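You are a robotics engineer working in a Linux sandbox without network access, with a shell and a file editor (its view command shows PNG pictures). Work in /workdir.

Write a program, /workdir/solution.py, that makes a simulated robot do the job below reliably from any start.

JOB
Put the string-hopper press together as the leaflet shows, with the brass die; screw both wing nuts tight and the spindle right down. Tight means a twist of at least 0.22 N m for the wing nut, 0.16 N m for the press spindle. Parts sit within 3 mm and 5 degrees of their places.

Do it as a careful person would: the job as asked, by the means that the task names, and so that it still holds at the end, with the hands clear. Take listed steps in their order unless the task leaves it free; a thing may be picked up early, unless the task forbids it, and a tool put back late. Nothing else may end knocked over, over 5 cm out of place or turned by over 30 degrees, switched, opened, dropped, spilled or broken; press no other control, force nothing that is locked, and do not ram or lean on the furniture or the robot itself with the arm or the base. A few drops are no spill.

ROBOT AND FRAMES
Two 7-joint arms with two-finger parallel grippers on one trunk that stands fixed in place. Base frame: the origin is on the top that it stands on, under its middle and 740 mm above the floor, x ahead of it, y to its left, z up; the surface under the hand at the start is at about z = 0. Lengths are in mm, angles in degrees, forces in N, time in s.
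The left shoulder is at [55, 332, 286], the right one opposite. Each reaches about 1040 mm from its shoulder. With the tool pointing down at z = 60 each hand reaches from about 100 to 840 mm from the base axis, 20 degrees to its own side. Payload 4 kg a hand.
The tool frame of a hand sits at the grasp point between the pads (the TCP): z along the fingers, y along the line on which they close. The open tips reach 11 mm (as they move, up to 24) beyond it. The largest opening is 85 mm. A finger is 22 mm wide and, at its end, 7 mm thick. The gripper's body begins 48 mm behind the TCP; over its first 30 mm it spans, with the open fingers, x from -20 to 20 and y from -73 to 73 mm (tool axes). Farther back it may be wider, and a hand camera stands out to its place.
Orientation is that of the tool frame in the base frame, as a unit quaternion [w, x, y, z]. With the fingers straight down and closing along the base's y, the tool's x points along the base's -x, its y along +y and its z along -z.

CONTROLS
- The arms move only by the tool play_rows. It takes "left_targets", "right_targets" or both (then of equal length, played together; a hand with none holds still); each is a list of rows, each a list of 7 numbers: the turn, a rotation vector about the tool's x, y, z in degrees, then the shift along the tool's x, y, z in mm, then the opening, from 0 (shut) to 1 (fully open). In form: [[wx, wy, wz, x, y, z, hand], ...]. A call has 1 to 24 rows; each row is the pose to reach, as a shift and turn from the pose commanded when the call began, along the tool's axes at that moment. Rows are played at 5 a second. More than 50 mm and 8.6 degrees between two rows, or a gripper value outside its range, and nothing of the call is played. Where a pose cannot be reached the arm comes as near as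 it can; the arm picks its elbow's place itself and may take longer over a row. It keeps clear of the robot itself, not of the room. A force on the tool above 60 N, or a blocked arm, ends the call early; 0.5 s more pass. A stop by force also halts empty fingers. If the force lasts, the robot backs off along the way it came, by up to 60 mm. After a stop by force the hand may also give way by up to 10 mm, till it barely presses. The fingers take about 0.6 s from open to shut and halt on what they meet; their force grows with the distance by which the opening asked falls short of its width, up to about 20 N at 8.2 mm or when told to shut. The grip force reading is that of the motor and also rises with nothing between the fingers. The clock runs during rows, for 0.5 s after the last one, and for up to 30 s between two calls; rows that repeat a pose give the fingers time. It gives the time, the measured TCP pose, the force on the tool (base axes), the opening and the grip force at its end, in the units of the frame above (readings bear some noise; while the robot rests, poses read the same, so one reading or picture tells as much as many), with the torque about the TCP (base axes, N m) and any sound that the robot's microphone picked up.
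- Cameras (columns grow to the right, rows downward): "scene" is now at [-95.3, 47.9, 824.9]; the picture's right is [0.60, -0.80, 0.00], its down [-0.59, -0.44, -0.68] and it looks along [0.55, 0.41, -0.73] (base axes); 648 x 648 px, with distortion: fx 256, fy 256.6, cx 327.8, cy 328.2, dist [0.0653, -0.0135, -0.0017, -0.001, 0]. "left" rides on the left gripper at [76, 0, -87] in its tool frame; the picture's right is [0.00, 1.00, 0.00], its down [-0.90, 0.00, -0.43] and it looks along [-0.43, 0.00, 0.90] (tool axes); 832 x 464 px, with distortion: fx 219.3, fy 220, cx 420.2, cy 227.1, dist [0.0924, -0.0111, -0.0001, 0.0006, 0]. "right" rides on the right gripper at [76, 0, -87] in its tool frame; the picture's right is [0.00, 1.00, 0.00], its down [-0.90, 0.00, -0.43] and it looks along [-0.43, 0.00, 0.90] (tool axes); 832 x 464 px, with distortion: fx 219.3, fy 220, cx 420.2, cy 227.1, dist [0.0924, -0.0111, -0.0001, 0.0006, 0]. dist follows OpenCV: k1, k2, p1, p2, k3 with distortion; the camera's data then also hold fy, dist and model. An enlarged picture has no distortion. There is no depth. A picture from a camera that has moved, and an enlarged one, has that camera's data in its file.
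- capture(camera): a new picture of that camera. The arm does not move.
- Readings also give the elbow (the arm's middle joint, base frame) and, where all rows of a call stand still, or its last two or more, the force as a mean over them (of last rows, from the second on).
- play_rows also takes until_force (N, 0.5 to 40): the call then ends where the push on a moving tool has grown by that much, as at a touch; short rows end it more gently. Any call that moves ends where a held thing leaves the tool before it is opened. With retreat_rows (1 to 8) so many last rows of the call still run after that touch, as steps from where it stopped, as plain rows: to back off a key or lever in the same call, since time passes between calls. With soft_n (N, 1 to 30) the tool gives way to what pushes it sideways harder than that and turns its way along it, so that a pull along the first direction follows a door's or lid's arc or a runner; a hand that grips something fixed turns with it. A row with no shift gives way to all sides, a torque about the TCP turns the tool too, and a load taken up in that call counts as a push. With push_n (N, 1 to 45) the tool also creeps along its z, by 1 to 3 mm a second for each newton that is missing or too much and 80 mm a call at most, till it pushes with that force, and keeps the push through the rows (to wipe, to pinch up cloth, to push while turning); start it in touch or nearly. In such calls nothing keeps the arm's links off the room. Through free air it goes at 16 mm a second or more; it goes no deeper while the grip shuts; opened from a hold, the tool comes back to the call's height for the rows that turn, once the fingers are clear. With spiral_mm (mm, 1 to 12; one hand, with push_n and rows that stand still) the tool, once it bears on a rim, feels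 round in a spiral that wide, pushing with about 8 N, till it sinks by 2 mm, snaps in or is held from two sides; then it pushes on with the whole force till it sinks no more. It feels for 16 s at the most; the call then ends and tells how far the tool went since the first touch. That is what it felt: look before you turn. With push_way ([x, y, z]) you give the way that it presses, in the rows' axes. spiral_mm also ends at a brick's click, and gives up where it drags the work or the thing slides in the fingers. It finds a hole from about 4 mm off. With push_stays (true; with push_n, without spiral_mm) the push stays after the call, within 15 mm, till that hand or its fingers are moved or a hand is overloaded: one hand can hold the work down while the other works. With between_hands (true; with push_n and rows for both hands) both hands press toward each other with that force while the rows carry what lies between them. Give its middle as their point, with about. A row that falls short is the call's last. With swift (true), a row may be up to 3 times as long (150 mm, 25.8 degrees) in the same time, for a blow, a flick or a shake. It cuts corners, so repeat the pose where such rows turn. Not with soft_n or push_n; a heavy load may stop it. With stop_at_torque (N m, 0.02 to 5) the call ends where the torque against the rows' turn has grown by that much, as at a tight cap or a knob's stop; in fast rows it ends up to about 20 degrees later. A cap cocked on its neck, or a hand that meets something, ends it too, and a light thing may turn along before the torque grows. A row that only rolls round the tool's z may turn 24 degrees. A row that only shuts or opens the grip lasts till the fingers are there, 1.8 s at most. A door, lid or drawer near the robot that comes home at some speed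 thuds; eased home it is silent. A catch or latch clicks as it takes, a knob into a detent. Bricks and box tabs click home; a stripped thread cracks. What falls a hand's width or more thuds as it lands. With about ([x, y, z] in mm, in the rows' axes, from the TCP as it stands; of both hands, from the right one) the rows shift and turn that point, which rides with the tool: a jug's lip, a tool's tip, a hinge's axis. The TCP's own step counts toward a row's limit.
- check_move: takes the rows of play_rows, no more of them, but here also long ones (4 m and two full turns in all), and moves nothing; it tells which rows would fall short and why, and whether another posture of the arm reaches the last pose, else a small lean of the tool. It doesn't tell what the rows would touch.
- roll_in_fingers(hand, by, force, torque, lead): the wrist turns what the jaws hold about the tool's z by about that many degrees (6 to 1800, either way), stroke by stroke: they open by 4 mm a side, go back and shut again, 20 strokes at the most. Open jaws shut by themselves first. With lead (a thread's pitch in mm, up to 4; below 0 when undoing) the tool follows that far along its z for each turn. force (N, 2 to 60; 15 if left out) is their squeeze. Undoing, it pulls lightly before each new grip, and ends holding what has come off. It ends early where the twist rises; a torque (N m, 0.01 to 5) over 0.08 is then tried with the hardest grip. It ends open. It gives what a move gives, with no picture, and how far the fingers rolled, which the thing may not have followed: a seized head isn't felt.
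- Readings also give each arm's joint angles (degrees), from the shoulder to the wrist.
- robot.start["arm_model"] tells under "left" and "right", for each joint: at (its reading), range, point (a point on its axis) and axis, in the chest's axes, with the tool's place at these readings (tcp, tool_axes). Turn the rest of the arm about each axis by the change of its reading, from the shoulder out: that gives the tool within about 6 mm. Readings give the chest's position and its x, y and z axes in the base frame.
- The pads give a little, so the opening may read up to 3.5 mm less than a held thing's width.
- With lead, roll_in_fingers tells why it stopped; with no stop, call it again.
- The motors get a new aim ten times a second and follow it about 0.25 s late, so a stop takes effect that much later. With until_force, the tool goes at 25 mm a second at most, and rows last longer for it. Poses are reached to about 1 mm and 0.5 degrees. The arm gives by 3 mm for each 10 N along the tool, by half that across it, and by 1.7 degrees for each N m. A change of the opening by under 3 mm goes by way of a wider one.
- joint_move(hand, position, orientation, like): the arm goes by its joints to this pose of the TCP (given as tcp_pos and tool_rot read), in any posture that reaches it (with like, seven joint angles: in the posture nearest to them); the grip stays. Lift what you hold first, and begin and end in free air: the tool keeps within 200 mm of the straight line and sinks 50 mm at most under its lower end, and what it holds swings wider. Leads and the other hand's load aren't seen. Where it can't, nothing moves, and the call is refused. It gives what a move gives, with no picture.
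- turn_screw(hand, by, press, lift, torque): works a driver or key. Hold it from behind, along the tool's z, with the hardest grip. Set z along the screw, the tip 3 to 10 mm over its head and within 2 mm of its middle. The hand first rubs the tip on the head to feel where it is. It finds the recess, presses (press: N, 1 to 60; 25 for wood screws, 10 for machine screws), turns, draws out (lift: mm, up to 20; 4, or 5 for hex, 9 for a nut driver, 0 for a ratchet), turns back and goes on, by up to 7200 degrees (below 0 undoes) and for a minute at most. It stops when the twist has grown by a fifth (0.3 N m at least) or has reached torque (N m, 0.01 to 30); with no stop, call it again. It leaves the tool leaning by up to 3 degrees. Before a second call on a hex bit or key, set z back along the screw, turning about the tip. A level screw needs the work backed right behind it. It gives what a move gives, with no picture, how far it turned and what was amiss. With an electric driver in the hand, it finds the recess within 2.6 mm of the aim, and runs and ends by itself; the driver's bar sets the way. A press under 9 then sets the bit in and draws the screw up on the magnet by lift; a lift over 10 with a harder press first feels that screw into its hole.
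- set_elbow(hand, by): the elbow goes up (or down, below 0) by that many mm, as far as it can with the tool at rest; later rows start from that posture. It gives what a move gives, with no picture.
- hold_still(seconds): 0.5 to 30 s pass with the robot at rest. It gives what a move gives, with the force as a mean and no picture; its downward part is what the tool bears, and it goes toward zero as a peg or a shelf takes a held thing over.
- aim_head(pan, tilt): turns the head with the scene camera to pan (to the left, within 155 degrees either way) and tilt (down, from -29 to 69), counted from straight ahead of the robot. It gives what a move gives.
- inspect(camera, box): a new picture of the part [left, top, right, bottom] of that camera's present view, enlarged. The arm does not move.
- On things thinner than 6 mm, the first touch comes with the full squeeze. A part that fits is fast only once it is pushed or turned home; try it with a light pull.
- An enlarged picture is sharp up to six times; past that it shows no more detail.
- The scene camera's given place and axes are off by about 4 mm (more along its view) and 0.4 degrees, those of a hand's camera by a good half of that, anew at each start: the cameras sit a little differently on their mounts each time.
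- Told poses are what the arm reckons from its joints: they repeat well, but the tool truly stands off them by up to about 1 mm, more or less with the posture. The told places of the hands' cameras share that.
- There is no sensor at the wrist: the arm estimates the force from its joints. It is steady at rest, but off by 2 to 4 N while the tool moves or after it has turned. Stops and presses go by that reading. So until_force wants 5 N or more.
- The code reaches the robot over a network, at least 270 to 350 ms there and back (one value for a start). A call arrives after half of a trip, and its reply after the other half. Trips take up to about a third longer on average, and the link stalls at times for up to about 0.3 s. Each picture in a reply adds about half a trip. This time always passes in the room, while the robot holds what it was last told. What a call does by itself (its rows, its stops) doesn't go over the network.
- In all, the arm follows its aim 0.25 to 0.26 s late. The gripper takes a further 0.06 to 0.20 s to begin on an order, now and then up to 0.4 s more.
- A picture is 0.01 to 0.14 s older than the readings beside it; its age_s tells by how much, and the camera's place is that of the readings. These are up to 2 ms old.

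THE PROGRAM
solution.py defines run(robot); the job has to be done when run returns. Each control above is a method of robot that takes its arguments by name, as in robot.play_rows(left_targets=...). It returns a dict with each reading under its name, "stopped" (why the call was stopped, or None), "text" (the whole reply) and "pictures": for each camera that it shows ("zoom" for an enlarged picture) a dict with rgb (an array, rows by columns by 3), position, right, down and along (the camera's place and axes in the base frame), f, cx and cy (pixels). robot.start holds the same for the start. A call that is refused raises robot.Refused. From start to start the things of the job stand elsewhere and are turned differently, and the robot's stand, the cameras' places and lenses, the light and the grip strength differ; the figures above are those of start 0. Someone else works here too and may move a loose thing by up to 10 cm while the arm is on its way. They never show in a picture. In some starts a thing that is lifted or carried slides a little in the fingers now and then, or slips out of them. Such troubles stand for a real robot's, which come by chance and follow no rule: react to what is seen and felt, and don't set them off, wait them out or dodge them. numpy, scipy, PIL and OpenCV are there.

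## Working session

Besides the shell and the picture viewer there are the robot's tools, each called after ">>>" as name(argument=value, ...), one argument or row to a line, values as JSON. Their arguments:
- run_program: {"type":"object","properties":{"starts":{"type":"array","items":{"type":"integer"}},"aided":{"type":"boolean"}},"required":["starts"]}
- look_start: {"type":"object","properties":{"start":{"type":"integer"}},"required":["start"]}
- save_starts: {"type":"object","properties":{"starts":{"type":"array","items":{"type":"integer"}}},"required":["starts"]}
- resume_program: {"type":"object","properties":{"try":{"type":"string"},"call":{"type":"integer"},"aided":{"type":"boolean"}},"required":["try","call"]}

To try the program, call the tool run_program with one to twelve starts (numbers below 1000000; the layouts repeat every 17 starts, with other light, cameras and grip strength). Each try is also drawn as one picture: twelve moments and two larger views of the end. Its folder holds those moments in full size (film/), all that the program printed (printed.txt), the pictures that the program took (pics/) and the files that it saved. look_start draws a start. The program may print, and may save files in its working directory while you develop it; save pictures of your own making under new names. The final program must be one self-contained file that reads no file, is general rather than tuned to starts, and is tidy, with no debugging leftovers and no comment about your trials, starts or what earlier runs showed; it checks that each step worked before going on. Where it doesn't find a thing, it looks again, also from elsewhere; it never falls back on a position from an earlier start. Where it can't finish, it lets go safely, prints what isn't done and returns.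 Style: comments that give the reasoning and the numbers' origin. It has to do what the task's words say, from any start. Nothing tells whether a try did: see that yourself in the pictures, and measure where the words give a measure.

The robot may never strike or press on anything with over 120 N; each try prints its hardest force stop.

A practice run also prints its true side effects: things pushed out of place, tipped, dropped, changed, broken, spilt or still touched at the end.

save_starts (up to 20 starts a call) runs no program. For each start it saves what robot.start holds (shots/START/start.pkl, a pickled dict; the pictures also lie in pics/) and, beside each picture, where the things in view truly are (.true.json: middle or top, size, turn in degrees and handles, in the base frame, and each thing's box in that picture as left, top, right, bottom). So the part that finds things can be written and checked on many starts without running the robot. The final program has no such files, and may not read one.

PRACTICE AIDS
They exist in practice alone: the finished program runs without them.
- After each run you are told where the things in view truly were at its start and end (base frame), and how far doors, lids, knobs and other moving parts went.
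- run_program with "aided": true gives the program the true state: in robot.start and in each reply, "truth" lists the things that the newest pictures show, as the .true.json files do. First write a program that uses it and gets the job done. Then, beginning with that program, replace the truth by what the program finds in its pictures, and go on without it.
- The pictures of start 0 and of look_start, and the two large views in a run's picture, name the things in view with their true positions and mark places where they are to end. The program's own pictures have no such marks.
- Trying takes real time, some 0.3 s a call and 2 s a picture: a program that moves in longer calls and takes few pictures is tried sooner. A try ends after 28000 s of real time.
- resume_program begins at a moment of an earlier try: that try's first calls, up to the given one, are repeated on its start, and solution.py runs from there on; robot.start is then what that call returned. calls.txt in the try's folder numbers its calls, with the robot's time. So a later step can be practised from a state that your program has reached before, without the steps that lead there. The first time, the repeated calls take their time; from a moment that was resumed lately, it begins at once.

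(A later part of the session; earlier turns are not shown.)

View /workdir/pics/m.png

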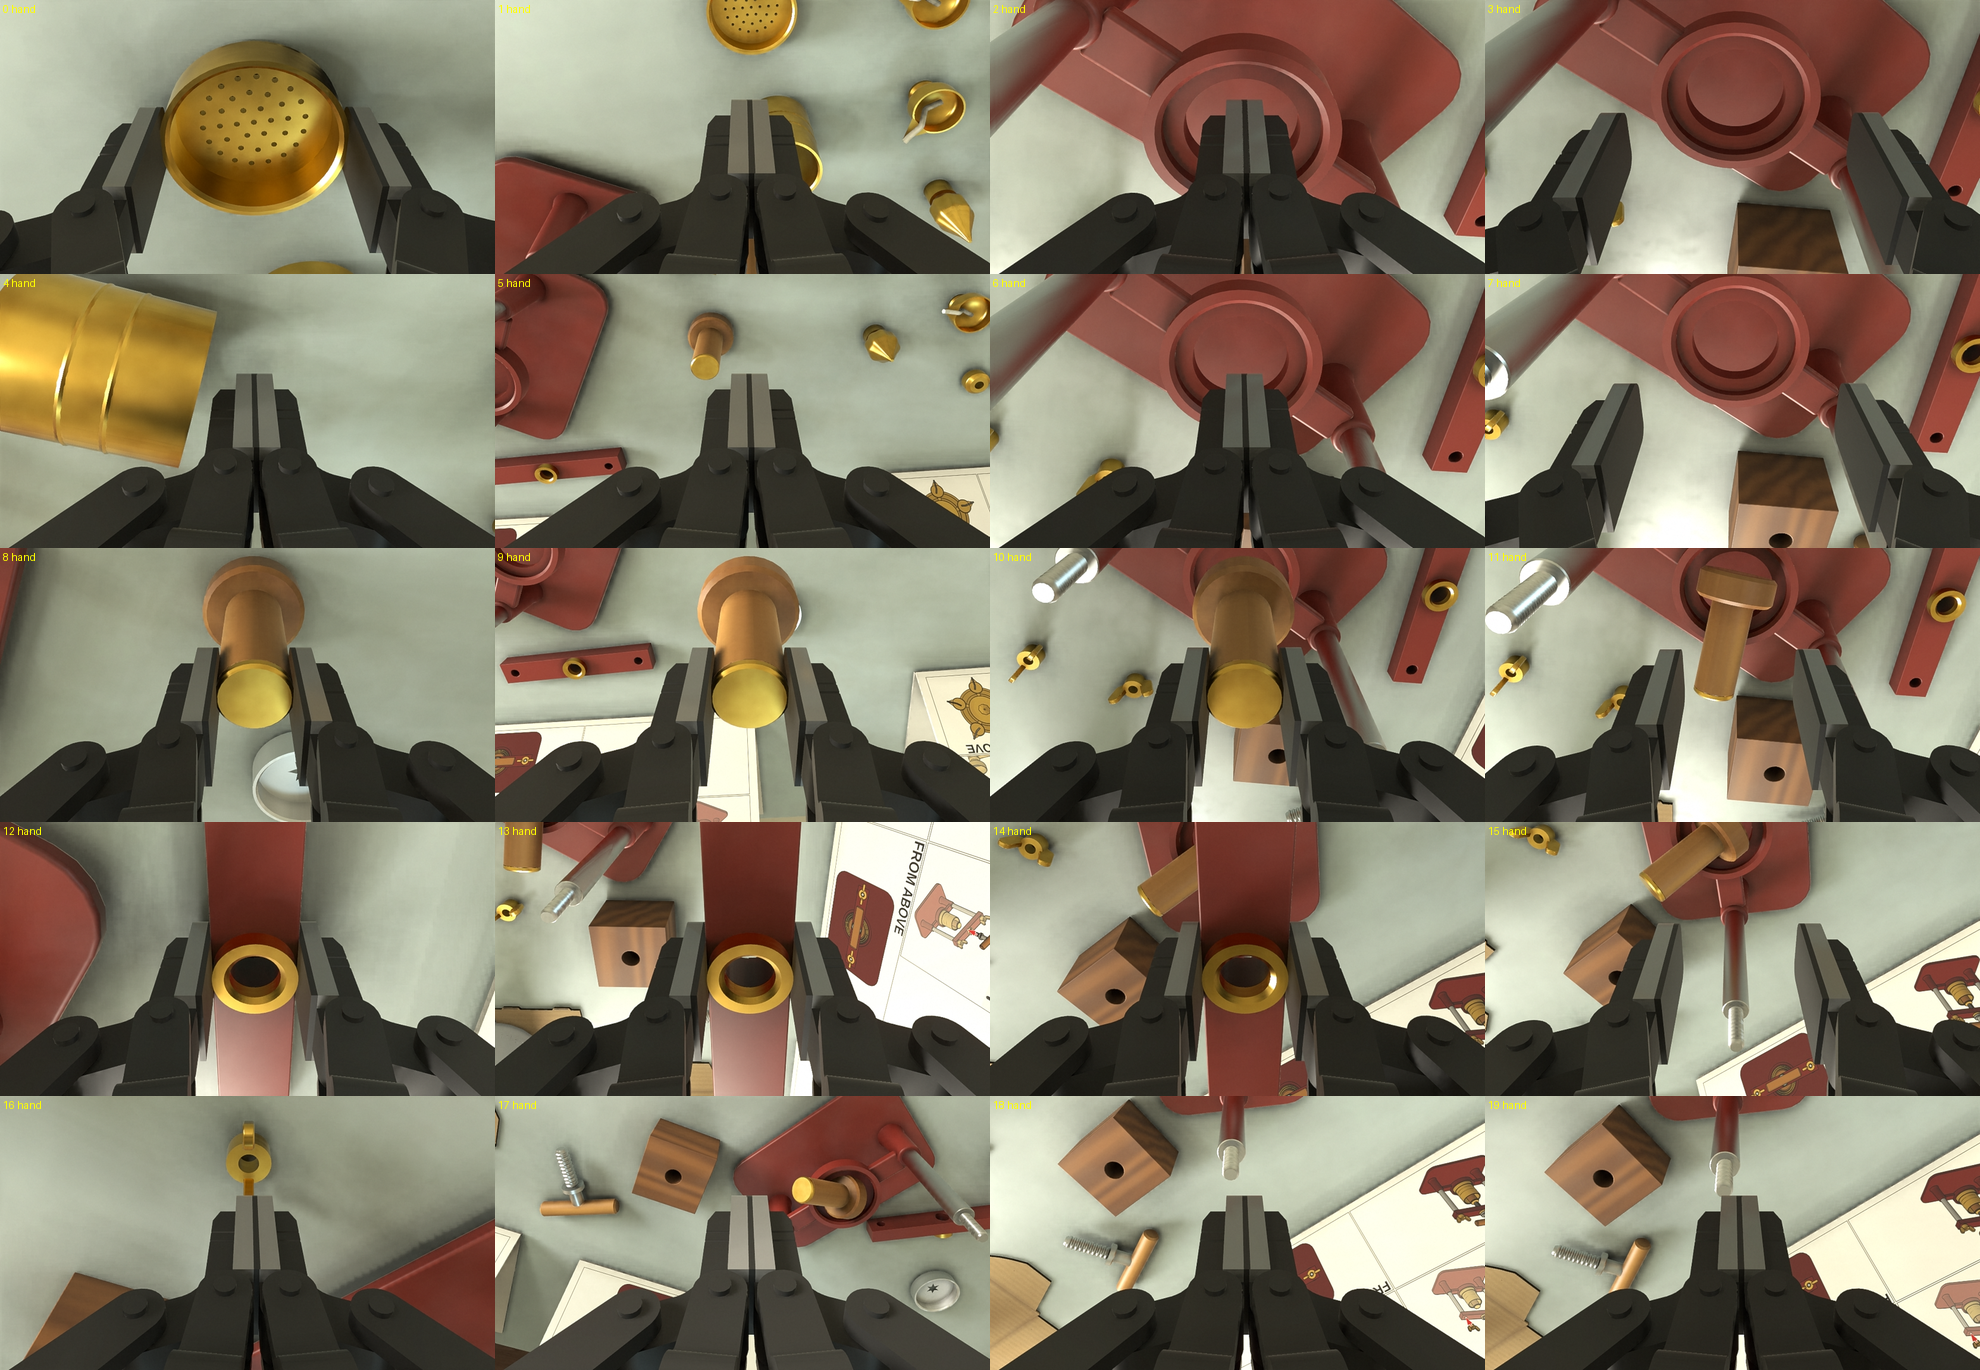

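```bash
cd /workdir && ls -la . src dev runs shots | head -120 && cat src/a_geometry.py src/b_solids.py
```

```text
.:
total 44
drwxr-xr-x  8 agent agent 4096 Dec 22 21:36 .
drwxr-xr-x 22 root  root  4096 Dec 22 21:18 ..
drwxr-xr-x  2 agent agent 4096 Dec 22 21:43 dev
-rw-r--r--  1 agent agent  765 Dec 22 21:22 lay.py
drwxr-xr-x  2 agent agent 4096 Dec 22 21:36 pics
drwxr-xr-x  8 agent agent 4096 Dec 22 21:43 runs
drwxr-xr-x 22 agent agent 4096 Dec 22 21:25 shots
-rw-r--r--  1 agent agent 5659 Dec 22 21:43 solution.py
drwxr-xr-x  2 agent agent 4096 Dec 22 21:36 src
drwxr-xr-x  3 agent agent 4096 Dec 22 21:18 start0

dev:
total 80
drwxr-xr-x 2 agent agent 4096 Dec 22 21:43 .
drwxr-xr-x 8 agent agent 4096 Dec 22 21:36 ..
-rw-r--r-- 1 agent agent 3004 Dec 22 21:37 ba.py
-rw-r--r-- 1 agent agent 2550 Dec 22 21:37 ba1.pkl
-rw-r--r-- 1 agent agent 2550 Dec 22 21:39 ba2.pkl
-rw-r--r-- 1 agent agent  851 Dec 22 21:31 logm.py
-rw-r--r-- 1 agent agent  624 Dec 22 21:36 m1.py
-rw-r--r-- 1 agent agent 3562 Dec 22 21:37 m2.py
-rw-r--r-- 1 agent agent 2743 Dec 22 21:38 m3.py
-rw-r--r-- 1 agent agent 1877 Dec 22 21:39 m4.py
-rw-r--r-- 1 agent agent  933 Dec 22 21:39 m5.py
-rw-r--r-- 1 agent agent  699 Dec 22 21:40 m6.py
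-rw-r--r-- 1 agent agent 2118 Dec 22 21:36 meas.py
-rw-r--r-- 1 agent agent  659 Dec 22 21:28 mont.py
-rw-r--r-- 1 agent agent  805 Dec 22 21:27 x1.py
-rw-r--r-- 1 agent agent 1457 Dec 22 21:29 x2.py
-rw-r--r-- 1 agent agent 1212 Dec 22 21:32 x3.py
-rw-r--r-- 1 agent agent  713 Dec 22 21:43 x4.py
-rw-r--r-- 1 agent agent 4946 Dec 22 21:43 xlib.py

runs:
total 32
drwxr-xr-x 8 agent agent 4096 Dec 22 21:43 .
drwxr-xr-x 8 agent agent 4096 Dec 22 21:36 ..
drwxr-xr-x 4 agent agent 4096 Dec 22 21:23 002_start2
drwxr-xr-x 4 agent agent 4096 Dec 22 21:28 004_start2
drwxr-xr-x 4 agent agent 4096 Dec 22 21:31 005_start2
drwxr-xr-x 4 agent agent 4096 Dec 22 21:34 006_start2
drwxr-xr-x 4 agent agent 4096 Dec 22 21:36 007_start2
drwxr-xr-x 4 agent agent 4096 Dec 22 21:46 008_start2

shots:
total 88
drwxr-xr-x 22 agent agent 4096 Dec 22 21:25 .
drwxr-xr-x  8 agent agent 4096 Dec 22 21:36 ..
drwxr-xr-x  3 agent agent 4096 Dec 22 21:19 0
drwxr-xr-x  3 agent agent 4096 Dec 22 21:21 10
drwxr-xr-x  3 agent agent 4096 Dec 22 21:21 11
drwxr-xr-x  3 agent agent 4096 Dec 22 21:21 12
drwxr-xr-x  3 agent agent 4096 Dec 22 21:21 13
drwxr-xr-x  3 agent agent 4096 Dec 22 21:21 15
drwxr-xr-x  3 agent agent 4096 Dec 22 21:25 17
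drwxr-xr-x  3 agent agent 4096 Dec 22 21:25 19
drwxr-xr-x  3 agent agent 4096 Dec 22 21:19 2
drwxr-xr-x  3 agent agent 4096 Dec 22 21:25 21
drwxr-xr-x  3 agent agent 4096 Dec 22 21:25 26
drwxr-xr-x  3 agent agent 4096 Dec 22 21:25 28
drwxr-xr-x  3 agent agent 4096 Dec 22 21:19 3
drwxr-xr-x  3 agent agent 4096 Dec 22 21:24 38
drwxr-xr-x  3 agent agent 4096 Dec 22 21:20 4
drwxr-xr-x  3 agent agent 4096 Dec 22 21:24 45
drwxr-xr-x  3 agent agent 4096 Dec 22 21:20 5
drwxr-xr-x  3 agent agent 4096 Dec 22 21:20 6
drwxr-xr-x  3 agent agent 4096 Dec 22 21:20 8
drwxr-xr-x  3 agent agent 4096 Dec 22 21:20 9

src:
total 24
drwxr-xr-x 2 agent agent 4096 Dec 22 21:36 .
drwxr-xr-x 8 agent agent 4096 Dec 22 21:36 ..
-rw-r--r-- 1 agent agent 1755 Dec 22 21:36 a_geometry.py
-rw-r--r-- 1 agent agent 8522 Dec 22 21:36 b_solids.py
import itertools

import cv2
import numpy as np
from scipy.spatial.transform import Rotation

# ---------------------------------------------------------------------------------------------
# Poses: 4 x 4 matrices. Lengths in mm, angles in degrees.
# ---------------------------------------------------------------------------------------------

X, Y, Z = np.eye(3)


def shift(x=0.0, y=0.0, z=0.0):
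    pose = np.eye(4)
    pose[:3, 3] = x, y, z
    return pose


def turn(x=0.0, y=0.0, z=0.0):
    """The pose that turns by this rotation vector."""
    pose = np.eye(4)
    pose[:3, :3] = cv2.Rodrigues(np.radians([x, y, z]))[0]
    return pose


def turn_of(pose):
    """The rotation vector of a pose, or of each in a stack of poses."""
    return np.degrees(Rotation.from_matrix(pose[..., :3, :3]).as_rotvec())


def inverse(pose):
    return np.linalg.inv(pose)


def place_of(pose):
    return pose[..., :3, 3]


def apply(pose, points):
    return np.asarray(points, float) @ pose[:3, :3].T + pose[:3, 3]


def length(vectors):
    return np.linalg.norm(vectors, axis=-1)


def unit(vectors):
    return vectors / np.maximum(length(vectors), 1e-9)[..., None]


def heading(vector):
    return np.degrees(np.arctan2(vector[1], vector[0]))


def wrapped(angle, period=360.0):
    return (angle + period / 2) % period - period / 2


def angle_between(a, b):
    return np.degrees(np.arccos(np.clip(unit(a) @ unit(b), -1, 1)))


def turned_about(point, rotation, pose):
    """The pose after a turn (in base axes) about a point."""
    return shift(*point) @ rotation @ shift(*-np.asarray(point)) @ pose


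def swing(a, b):
    """The smallest turn that takes direction a to direction b."""
    return turn(*unit(np.cross(a, b)) * angle_between(a, b))


# ---------------------------------------------------------------------------------------------
# Solids. One description of a thing serves for finding it in pictures and for keeping clear of it.
# ---------------------------------------------------------------------------------------------


class Section:
    """A plane figure, with a table of signed distances to its border (below 0 inside)."""

    def __init__(self, corners):
        self.corners = np.array(corners, float)
        self.cell = max(0.1, np.ptp(self.corners, axis=0).max() / 500)
        self.low = self.corners.min(0) - 60 * self.cell
        self.size = (np.ptp(self.corners, axis=0) / self.cell).astype(int) + 121
        inside = np.zeros(self.size[::-1], np.uint8)
        cv2.fillPoly(inside, [np.round((self.corners - self.low) / self.cell).astype(np.int32)], 1)
        self.table = self.cell * (cv2.distanceTransform(1 - inside, cv2.DIST_L2, 5)
                                  - cv2.distanceTransform(inside, cv2.DIST_L2, 5) + inside)

    def distance(self, a, b):
        a, b = (a - self.low[0]) / self.cell, (b - self.low[1]) / self.cell
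        column, row = np.clip(a, 0, self.size[0] - 1), np.clip(b, 0, self.size[1] - 1)
        return (self.table[(row + 0.5).astype(int), (column + 0.5).astype(int)]
                + self.cell * np.sqrt((a - column) ** 2 + (b - row) ** 2))


def along_line(a, b, step):
    """Points spread over a line, each with the line's direction (N x 6)."""
    count = max(1, int(length(b - a) / step + 0.37))
    share = (np.arange(count)[:, None] + 0.5) / count
    return np.hstack([a + share * (b - a), np.tile(unit(b - a), (count, 1))])


def along_circle(radius, z, step):
    count = max(10, int(2 * np.pi * radius / step))
    angle = np.arange(count) * 2 * np.pi / count
    c, s = np.cos(angle), np.sin(angle)
    return np.stack([radius * c, radius * s, np.full(count, z), -s, c, 0 * c], 1)


class Turned:
    """A body of revolution about its z; the profile is a closed line of (radius, z)."""

    def __init__(self, material, profile, pose=np.eye(4)):
        self.material, self.pose, self.profile = material, pose, np.array(profile, float)
        solid = self.profile[:, 0].min() == 0
        mirrored = self.profile[::-1] * [-1, 1]
        self.section = Section(np.vstack([self.profile, mirrored]) if solid else self.profile)

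    def distance(self, p):
        return self.section.distance(np.sqrt(p[..., 0] ** 2 + p[..., 1] ** 2), p[..., 2])

    def rims(self, step):
        return [along_circle(r, z, step) for r, z in self.profile if r > 0]

    def flanks(self, eye, step):
        """The lines along which the eye grazes the cylinders and cones."""
        lines, reach = [], np.hypot(eye[0], eye[1]) + 1e-9
        for (r0, z0), (r1, z1) in zip(self.profile, np.roll(self.profile, -1, 0)):
            if min(r0, r1) > 0 and abs(z1 - z0) > 2:
                cosine = (r0 + (r1 - r0) * (eye[2] - z0) / (z1 - z0)) / reach
                for side in (-1, 1) if abs(cosine) < 1 else ():
                    angle = np.arctan2(eye[1], eye[0]) + side * np.arccos(cosine)
                    out = np.array([np.cos(angle), np.sin(angle), 0])
                    lines.append(along_line(r0 * out + z0 * Z, r1 * out + z1 * Z, step))
        return lines

    def skin(self, step):
        rings = np.vstack([along_line(a, b, step)[:, :2]
                           for a, b in zip(self.profile, np.roll(self.profile, -1, 0))])
        return np.vstack([along_circle(r, z, step)[:, :3] for r, z in rings if r > 0])


class Slab:
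    """A plane figure in x and y, drawn out from z0 to z1."""

    def __init__(self, material, corners, z0, z1, pose=np.eye(4)):
        self.material, self.pose, self.z0, self.z1 = material, pose, z0, z1
        self.section = Section(corners)
        flat = np.pad(self.section.corners, ((0, 0), (0, 1)))
        self.sides = list(zip(flat, np.roll(flat, -1, 0)))

    def distance(self, p):
        across = self.section.distance(p[..., 0], p[..., 1])
        along = np.maximum(self.z0 - p[..., 2], p[..., 2] - self.z1)
        return (np.sqrt(np.maximum(across, 0) ** 2 + np.maximum(along, 0) ** 2)
                + np.minimum(np.maximum(across, along), 0))

    def rims(self, step):
        lines = [along_line(a + z * Z, b + z * Z, step)
                 for a, b in self.sides for z in (self.z0, self.z1)]
        for (a, b), (_, c) in zip(self.sides, self.sides[1:] + self.sides[:1]):
            if angle_between(b - a, c - b) > 60:  # gentler corners only stand for a curve
                lines.append(along_line(b + self.z0 * Z, b + self.z1 * Z, step))
        return lines

    def flanks(self, eye, step):
        return []

    def skin(self, step):
        low, high = self.section.corners.min(0), self.section.corners.max(0)
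        x, y = np.meshgrid(*(along_line(low[[i]], high[[i]], step)[:, 0] for i in (0, 1)))
        face = np.stack([x, y, 0 * x], -1)[self.section.distance(x, y) < 0]
        border = np.vstack([along_line(a, b, step)[:, :3] for a, b in self.sides])
        levels = along_line(self.z0 * Z, self.z1 * Z, step)[:, :3]
        return np.vstack([face + self.z0 * Z, face + self.z1 * Z] + [border + z for z in levels])


def rectangle(x0, x1, y0, y1, radius=0):
    if not radius:
        return [(x0, y0), (x1, y0), (x1, y1), (x0, y1)]
    middles = rectangle(x0 + radius, x1 - radius, y0 + radius, y1 - radius)
    return [(x + radius * np.cos(a), y + radius * np.sin(a)) for k, (x, y) in enumerate(middles)
            for a in np.radians(180 + 90 * k + np.linspace(0, 90, 6))]


class Shape:
    """A rigid thing made of solids. period: the least turn about its z that leaves it as it
    was, 0 if it is round."""

    def __init__(self, name, solids, period=180):
        self.name, self.solids, self.period = name, solids, period
        self.into = [inverse(solid.pose) for solid in solids]
        self.rim_points = {}
        corners = self.rims(4.0)[:, :3]
        self.middle = (corners.min(0) + corners.max(0)) / 2
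        self.radius = length(corners - self.middle).max()
        self.step = max(1.5, self.radius / 14)  # some hundred points for a thing of any size
        skins = [apply(solid.pose, solid.skin(2 * self.step)) for solid in solids]
        materials = np.concatenate([[s.material] * len(k) for s, k in zip(solids, skins)])
        bare = self.distance(np.vstack(skins)) > -0.5
        self.skin, self.materials = np.vstack(skins)[bare], materials[bare]
        self.points = np.vstack([self.skin, self.rims(2 * self.step)[:, :3]])

    def distance(self, points):
        return np.min([solid.distance(apply(into, points))
                       for solid, into in zip(self.solids, self.into)], 0)

    @staticmethod
    def gathered(solids_and_lines):
        lines = [moved_edges(solid.pose, line) for solid, some in solids_and_lines for line in some]
        return np.vstack(lines + [np.zeros((0, 6))])

    def rims(self, step):
        if step not in self.rim_points:
            self.rim_points[step] = self.gathered((s, s.rims(step)) for s in self.solids)
        return self.rim_points[step]

    def edges(self, eye):
        """All points, with directions, where a picture taken from the eye may show an edge."""
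        flanks = self.gathered((solid, solid.flanks(apply(into, eye), self.step))
                               for solid, into in zip(self.solids, self.into))
        return np.vstack([self.rims(self.step), flanks])

    def hides(self, points, eye, margin=-0.25):
        """Whether the shape, grown by the margin, stands between the eye and each point."""
        rays = unit(eye - points)
        nearest = np.sum((self.middle - points) * rays, 1)
        gone = np.maximum(nearest - self.radius - abs(margin), 0.0)
        end = np.minimum(nearest + self.radius + abs(margin), length(eye - points))
        hidden = np.zeros(len(points), bool)
        miss = length(points + nearest[:, None] * rays - self.middle)
        going = np.flatnonzero((miss < self.radius + abs(margin)) & (gone < end))
        while len(going):
            free = self.distance(points[going] + gone[going, None] * rays[going]) - margin
            hidden[going] = free < 0
            gone[going] += np.maximum(free, np.minimum(0.6 + 0.3 * gone[going], 2 * self.step))
            going = going[(free >= 0) & (gone[going] < end[going])]
        return hidden


def moved_edges(pose, edges):
    return np.hstack([apply(pose, edges[:, :3]), edges[:, 3:] @ pose[:3, :3].T])
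```

```bash
cd /workdir && cat dev/xlib.py dev/x4.py dev/logm.py dev/meas.py lay.py
```

```text
import numpy as np, pickle, cv2
from scipy.spatial.transform import Rotation as Rot
np.set_printoptions(precision=2,suppress=True,linewidth=200)
def q2m(q): return Rot.from_quat([q[1],q[2],q[3],q[0]]).as_matrix()
def m2q(M):
    q=Rot.from_matrix(M).as_quat(); return [float(q[3]),float(q[0]),float(q[1]),float(q[2])]
def rv(v): return Rot.from_rotvec(np.radians(np.asarray(v,float))).as_matrix()
def rotvec(M): return np.degrees(Rot.from_matrix(M).as_rotvec())
def down(yaw,pitch=0): return rv([0,0,yaw])@np.diag([-1.,1,-1])@rv([0,pitch,0])
class Hand:
    def __init__(s,robot,side):
        s.r=robot; s.side=side; s.take(robot.start); s.sync(); s.open=min(1,s.width/85)
    def take(s,r):
        s.last=r; h=s.side
        s.p=np.array(r[h+'_tcp_pos']); s.R=q2m(r[h+'_tool_rot']); s.f=np.array(r[h+'_ft_force']); s.t=np.array(r[h+'_torque']); s.width=r[h+'_width']; s.q=np.array(r[h+'_joint angles']); s.gf=r[h+'_gripper_force']
        return r
    def sync(s): s.cp=s.p.copy(); s.cR=s.R.copy()
    def show(s,tag=''):
        extra=[l for l in s.last['text'].split('\n') if not l.startswith(('left_','right_','time','chest','head'))]
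        print(tag,'t',s.last.get('time'),'p',s.p,'dp',s.p-s.cp,'dR',rotvec(s.R@s.cR.T),'F',s.f,'T',s.t,'w',s.width,s.gf,'q',s.q,'stop',s.last['stopped'],extra)
    def play(s,poses,**kw):
        rows=[[*map(float,rotvec(s.cR.T@R)),*map(float,s.cR.T@(p-s.cp)),float(o)] for p,R,o in poses]
        r=s.take(s.r.play_rows(**{s.side+'_targets':rows},**kw))
        s.open=poses[-1][2]
        if r['stopped'] or kw.get('push_n') or kw.get('soft_n'): s.sync()
        else: s.cp,s.cR=np.array(poses[-1][0],float),poses[-1][1]
        return r
    def go(s,p=None,R=None,o=None,v=40,w=8,hold=0,**kw):
        p=s.cp if p is None else np.array(p,float); R=s.cR if R is None else R; o=s.open if o is None else o
        d=rotvec(s.cR.T@R); n=int(max(1,np.ceil(np.linalg.norm(p-s.cp)/v),np.ceil(np.linalg.norm(d)/w)))
        poses=[(s.cp+(p-s.cp)*i/n,s.cR@rv(d*i/n),o) for i in range(1,n+1)]
        poses+=[poses[-1]]*hold
        for i in range(0,len(poses),22):
            r=s.play(poses[i:i+22],**kw)
            if r['stopped']: break
        return r
    def grip(s,mm): return s.go(o=mm/85,hold=1)
def project(c,P):
    P=np.atleast_2d(np.asarray(P,float))-c['position']
    z=P@c['along']; x=P@c['right']/z; y=P@c['down']/z
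    if 'dist' in c:
        k1,k2,p1,p2,k3=c['dist']; r2=x*x+y*y; k=1+k1*r2+k2*r2*r2
        x,y=x*k+2*p1*x*y+p2*(r2+2*x*x),y*k+p1*(r2+2*y*y)+2*p2*x*y
    return np.c_[c['f']*x+c['cx'],c.get('fy',c['f'])*y+c['cy']]
def handcam(h):
    st=h.r.start if 'cam0' not in h.__dict__ else None
    c=dict(f=219.3,fy=220.,cx=420.2,cy=227.1,dist=[0.0924,-0.0111,-0.0001,0.0006,0])
    c.update(position=h.p+h.R@[76,0,-87],right=h.R@[0,1,0],down=h.R@[-0.903,0,-0.43],along=h.R@[-0.43,0,0.903])
    return c
def zoom(h,P,rad,cam=None,name=None):
    c=cam or handcam(h); P=np.asarray(P,float)
    uv=project(c,P)[0]; r=rad*c['f']/((P-c['position'])@c['along'])
    r=h.r.inspect(camera=name or h.side,box=[max(0,int(uv[0]-r)),max(0,int(uv[1]-r)),min(832,int(uv[0]+r)),min(464,int(uv[1]+r))])
    return r
def truth(r,name): return [t for t in r['truth'] if t['name']==name]
LOG=[]
def keep(h,r,tag):
    c=dict(list(r['pictures'].values())[0]); c.update(tag=tag,p=h.p.copy(),R=h.R.copy(),q=h.q.copy(),width=h.width,side=h.side,truth=r.get('truth'))
    LOG.append(c); return c
def dump(): pickle.dump(LOG,open('log.pkl','wb'))
import atexit; atexit.register(dump)
def tip(w): return 11.4-43.3+np.sqrt(57.15**2-(w/2-5.4)**2)
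def tr(h,*names):
    print('   truth',[(t['name'],t['centre'],t['yaw'],t['tilt'],{k:v for k,v in t.items() if k not in ('name','centre','yaw','tilt','size','box','foot_top_z')}) for t in h.last['truth'] if any(n in t['name'] for n in names)])
def show(s,tag=''):
    extra=[l for l in s.last['text'].split('\n') if not l.startswith(('left_','right_','time','chest','head')) and 'joints allow' not in l]
    print(tag,'t',s.last.get('time'),'p',s.p,'dp',s.p-s.cp,'dR',rotvec(s.R@s.cR.T).round(1),'F',s.f,'T',s.t,'w',s.width,s.gf,'q7',s.q[6],'stop',s.last['stopped'],extra)
Hand.show=show
def look(h,r=45): return keep(h,zoom(h,h.p+h.R@[0,0,15],r),'hand')
def pick(L,xy,yaw,w,zt,name,zup=270):
    L.go([*L.cp[:2],zup]); L.go([*xy,zup],down(yaw),o=min(85,w+20)/85,v=30); L.go([*xy,zt+tip(w)+40]); L.go([*xy,zt+tip(w)],v=8); L.show('at '+name)
    L.go(o=0,hold=3); L.show('grip'); look(L); L.go([*xy,zup],v=25); L.show('up'); look(L); L.take(L.r.hold_still(seconds=.5)); tr(L,name)
def put(L,xy,yaw,w,z,zin,name):
    L.go([*xy,L.cp[2]],down(yaw),v=30); L.go([*xy,z+zin+25],v=20); L.go([*xy,z+zin+4],v=5,hold=1); L.show('over'); look(L)
    L.go([*xy,z-3],v=2,until_force=7); L.show('down'); tr(L,name,'stand')
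def free(L,w,name):
    L.go(o=(w+12)/85,hold=3); L.show('open'); L.go(L.cp+[0,0,40],v=10); look(L); L.take(L.r.hold_still(seconds=.5)); tr(L,name,'stand')
def run(robot):
    L=Hand(robot,'left'); R=Hand(robot,'right')
    R.go([420,-200,380])
    S=np.array([406.5,488.5]); yaw=-83.24; u=rv([0,0,yaw])[:2,0]
    pick(L,[438.1,776],-60,58,7.5,'brass die'); put(L,S,yaw-45,58,66+7.5+tip(58),6,'brass die'); free(L,58,'brass die')
    pick(L,[508.9,703.1],-50,51,30,'barrel'); put(L,S,yaw-45,51,69+30+tip(51),13,'barrel'); free(L,51,'barrel')
    pick(L,[537.9,612.4],-50,24,58,'piston',300); put(L,S,yaw-45,24,69+58+tip(24),56,'piston'); free(L,24,'piston')
    pick(L,[497.8,356.2],46.7-180,26,2,'bridge'); put(L,S,yaw,26,169+2+tip(26),25,'bridge'); free(L,26,'bridge')
    pick(L,[241,436],157-180,19,1.5,'nut'); put(L,S+72*u,yaw,19,185+1.5+tip(19),9,'nut'); look(L)
import pickle,sys,numpy as np
from PIL import Image,ImageDraw
def sheet(ims,out,cols=3,w=None,labels=None):
    ims=[Image.fromarray(i) for i in ims]
    w=w or min(832,1980//cols)
    ims=[i.resize((w,int(i.height*w/i.width)),Image.LANCZOS) if i.width!=w else i for i in ims]
    h=max(i.height for i in ims)
    W=Image.new('RGB',(w*cols,h*((len(ims)+cols-1)//cols)))
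    for k,i in enumerate(ims):
        if labels: ImageDraw.Draw(i).text((3,3),str(labels[k]),fill=(255,255,0))
        W.paste(i,(w*(k%cols),h*(k//cols)))
    W.save(out)
if __name__=='__main__':
    L=pickle.load(open(sys.argv[1]+'/log.pkl','rb'))
    a=sys.argv[2].split('x')
    idx=eval(sys.argv[3]) if len(sys.argv)>3 else range(len(L))
    sheet([L[i]['rgb'] for i in idx],'/workdir/pics/m.png',int(a[0]),int(a[1]) if len(a)>1 else None,[f"{i} {L[i]['tag']}" for i in idx])
import sys,pickle
sys.path.insert(0,'/workdir/dev')
for f in ['a_geometry','b_solids']: exec(open(f'/workdir/src/{f}.py').read())
from logm import sheet
np.set_printoptions(precision=2,suppress=True,linewidth=200)
def campose(c):
    T=np.eye(4); T[:3,0]=c['right'];T[:3,1]=c['down'];T[:3,2]=c['along'];T[:3,3]=c['position']; return T
def toolpose(c):
    T=np.eye(4); T[:3,:3]=c['R']; T[:3,3]=c['p']; return T
def proj(c,P,E=np.eye(4)):
    p=apply(inverse(campose(c)@E),P); return p[...,:2]/p[...,2:]*c['f']+[c['cx'],c['cy']]
def planeview(c,T,ar,br,s=8,E=np.eye(4),grid=5):
    a,b=np.meshgrid(np.arange(ar[0],ar[1],1/s),np.arange(br[1],br[0],-1/s))
    uv=proj(c,apply(T,np.stack([a,b,0*a],-1)),E).astype(np.float32)
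    im=cv2.remap(c['rgb'],uv[...,0],uv[...,1],cv2.INTER_LINEAR); g=im.copy()
    for x in range(int(np.ceil(ar[0]/grid))*grid,ar[1],grid):
        cv2.line(g,(int((x-ar[0])*s),0),(int((x-ar[0])*s),9999),(0,0,255),1)
    for y in range(int(np.ceil(br[0]/grid))*grid,br[1],grid):
        cv2.line(g,(0,int((br[1]-y)*s)),(9999,int((br[1]-y)*s)),(0,0,255),1)
    im=cv2.addWeighted(im,.75,g,.25,0)
    for x in range(int(np.ceil(ar[0]/grid/2))*grid*2,ar[1],grid*2): cv2.putText(im,str(x),(int((x-ar[0])*s),10),0,.35,(0,0,255))
    for y in range(int(np.ceil(br[0]/grid/2))*grid*2,br[1],grid*2): cv2.putText(im,str(y),(0,int((br[1]-y)*s)),0,.35,(0,0,255))
    return im
def measure(c,uv,n,rng,sig):
    if 'F' not in c: c['F']=cv2.GaussianBlur(np.log(c['rgb'].astype(np.float32)+25),(0,0),.8)
    R=int(np.ceil(rng))+2; s=np.arange(-R,R+1); t=np.c_[-n[:,1],n[:,0]]
    prof=0
    for k in (-3,-1.5,0,1.5,3):
        q=(uv[:,None]+s[None,:,None]*n[:,None]+k*t[:,None]).astype(np.float32)
        prof=prof+cv2.remap(c['F'],q[...,0],q[...,1],cv2.INTER_LINEAR,borderMode=cv2.BORDER_REPLICATE)/5
    g=length(prof[:,2:]-prof[:,:-2]); m=g[:,1:-1]; ss=s[2:-2]
    peak=(m>=g[:,:-2])&(m>g[:,2:])&(m>.04)
    sc=peak*(m/(m+.25))*np.exp(-.5*(ss/sig)**2); j=sc.argmax(1); i=np.arange(len(j))
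    a,b,d=g[i,j],g[i,j+1],g[i,j+2]
    return ss[j]+.5*(a-d)/np.minimum(a-2*b+d,-1e-6)*(sc[i,j]>0),(sc[i,j]>0)*b/(b+.1)
import json,pickle,glob,os,sys
import numpy as np
ss=sorted(int(os.path.basename(p)) for p in glob.glob('shots/*'))
if len(sys.argv)>1: ss=[int(a) for a in sys.argv[1:]]
for s in ss:
    st=pickle.load(open(f'shots/{s}/start.pkl','rb'))
    print('==',s,'L',st['left_tcp_pos'],st['left_tool_rot'],'R',st['right_tcp_pos'],st['right_tool_rot'],'chest',st['chest position'],st['chest axes'][0],st['head pan, tilt'], st['pictures']['scene']['position'])
    seen={}
    for c in ['scene','left','right']:
        for e in json.load(open(f'shots/{s}/pics/000_{c}.true.json'))['things']:
            seen[(e['name'],tuple(e['centre']))]=e
    for e in seen.values():
        if 'size' in e: print('   ',e['name'],e['centre'],e['size'],e['yaw'],e['tilt'],e['foot_top_z'])
```

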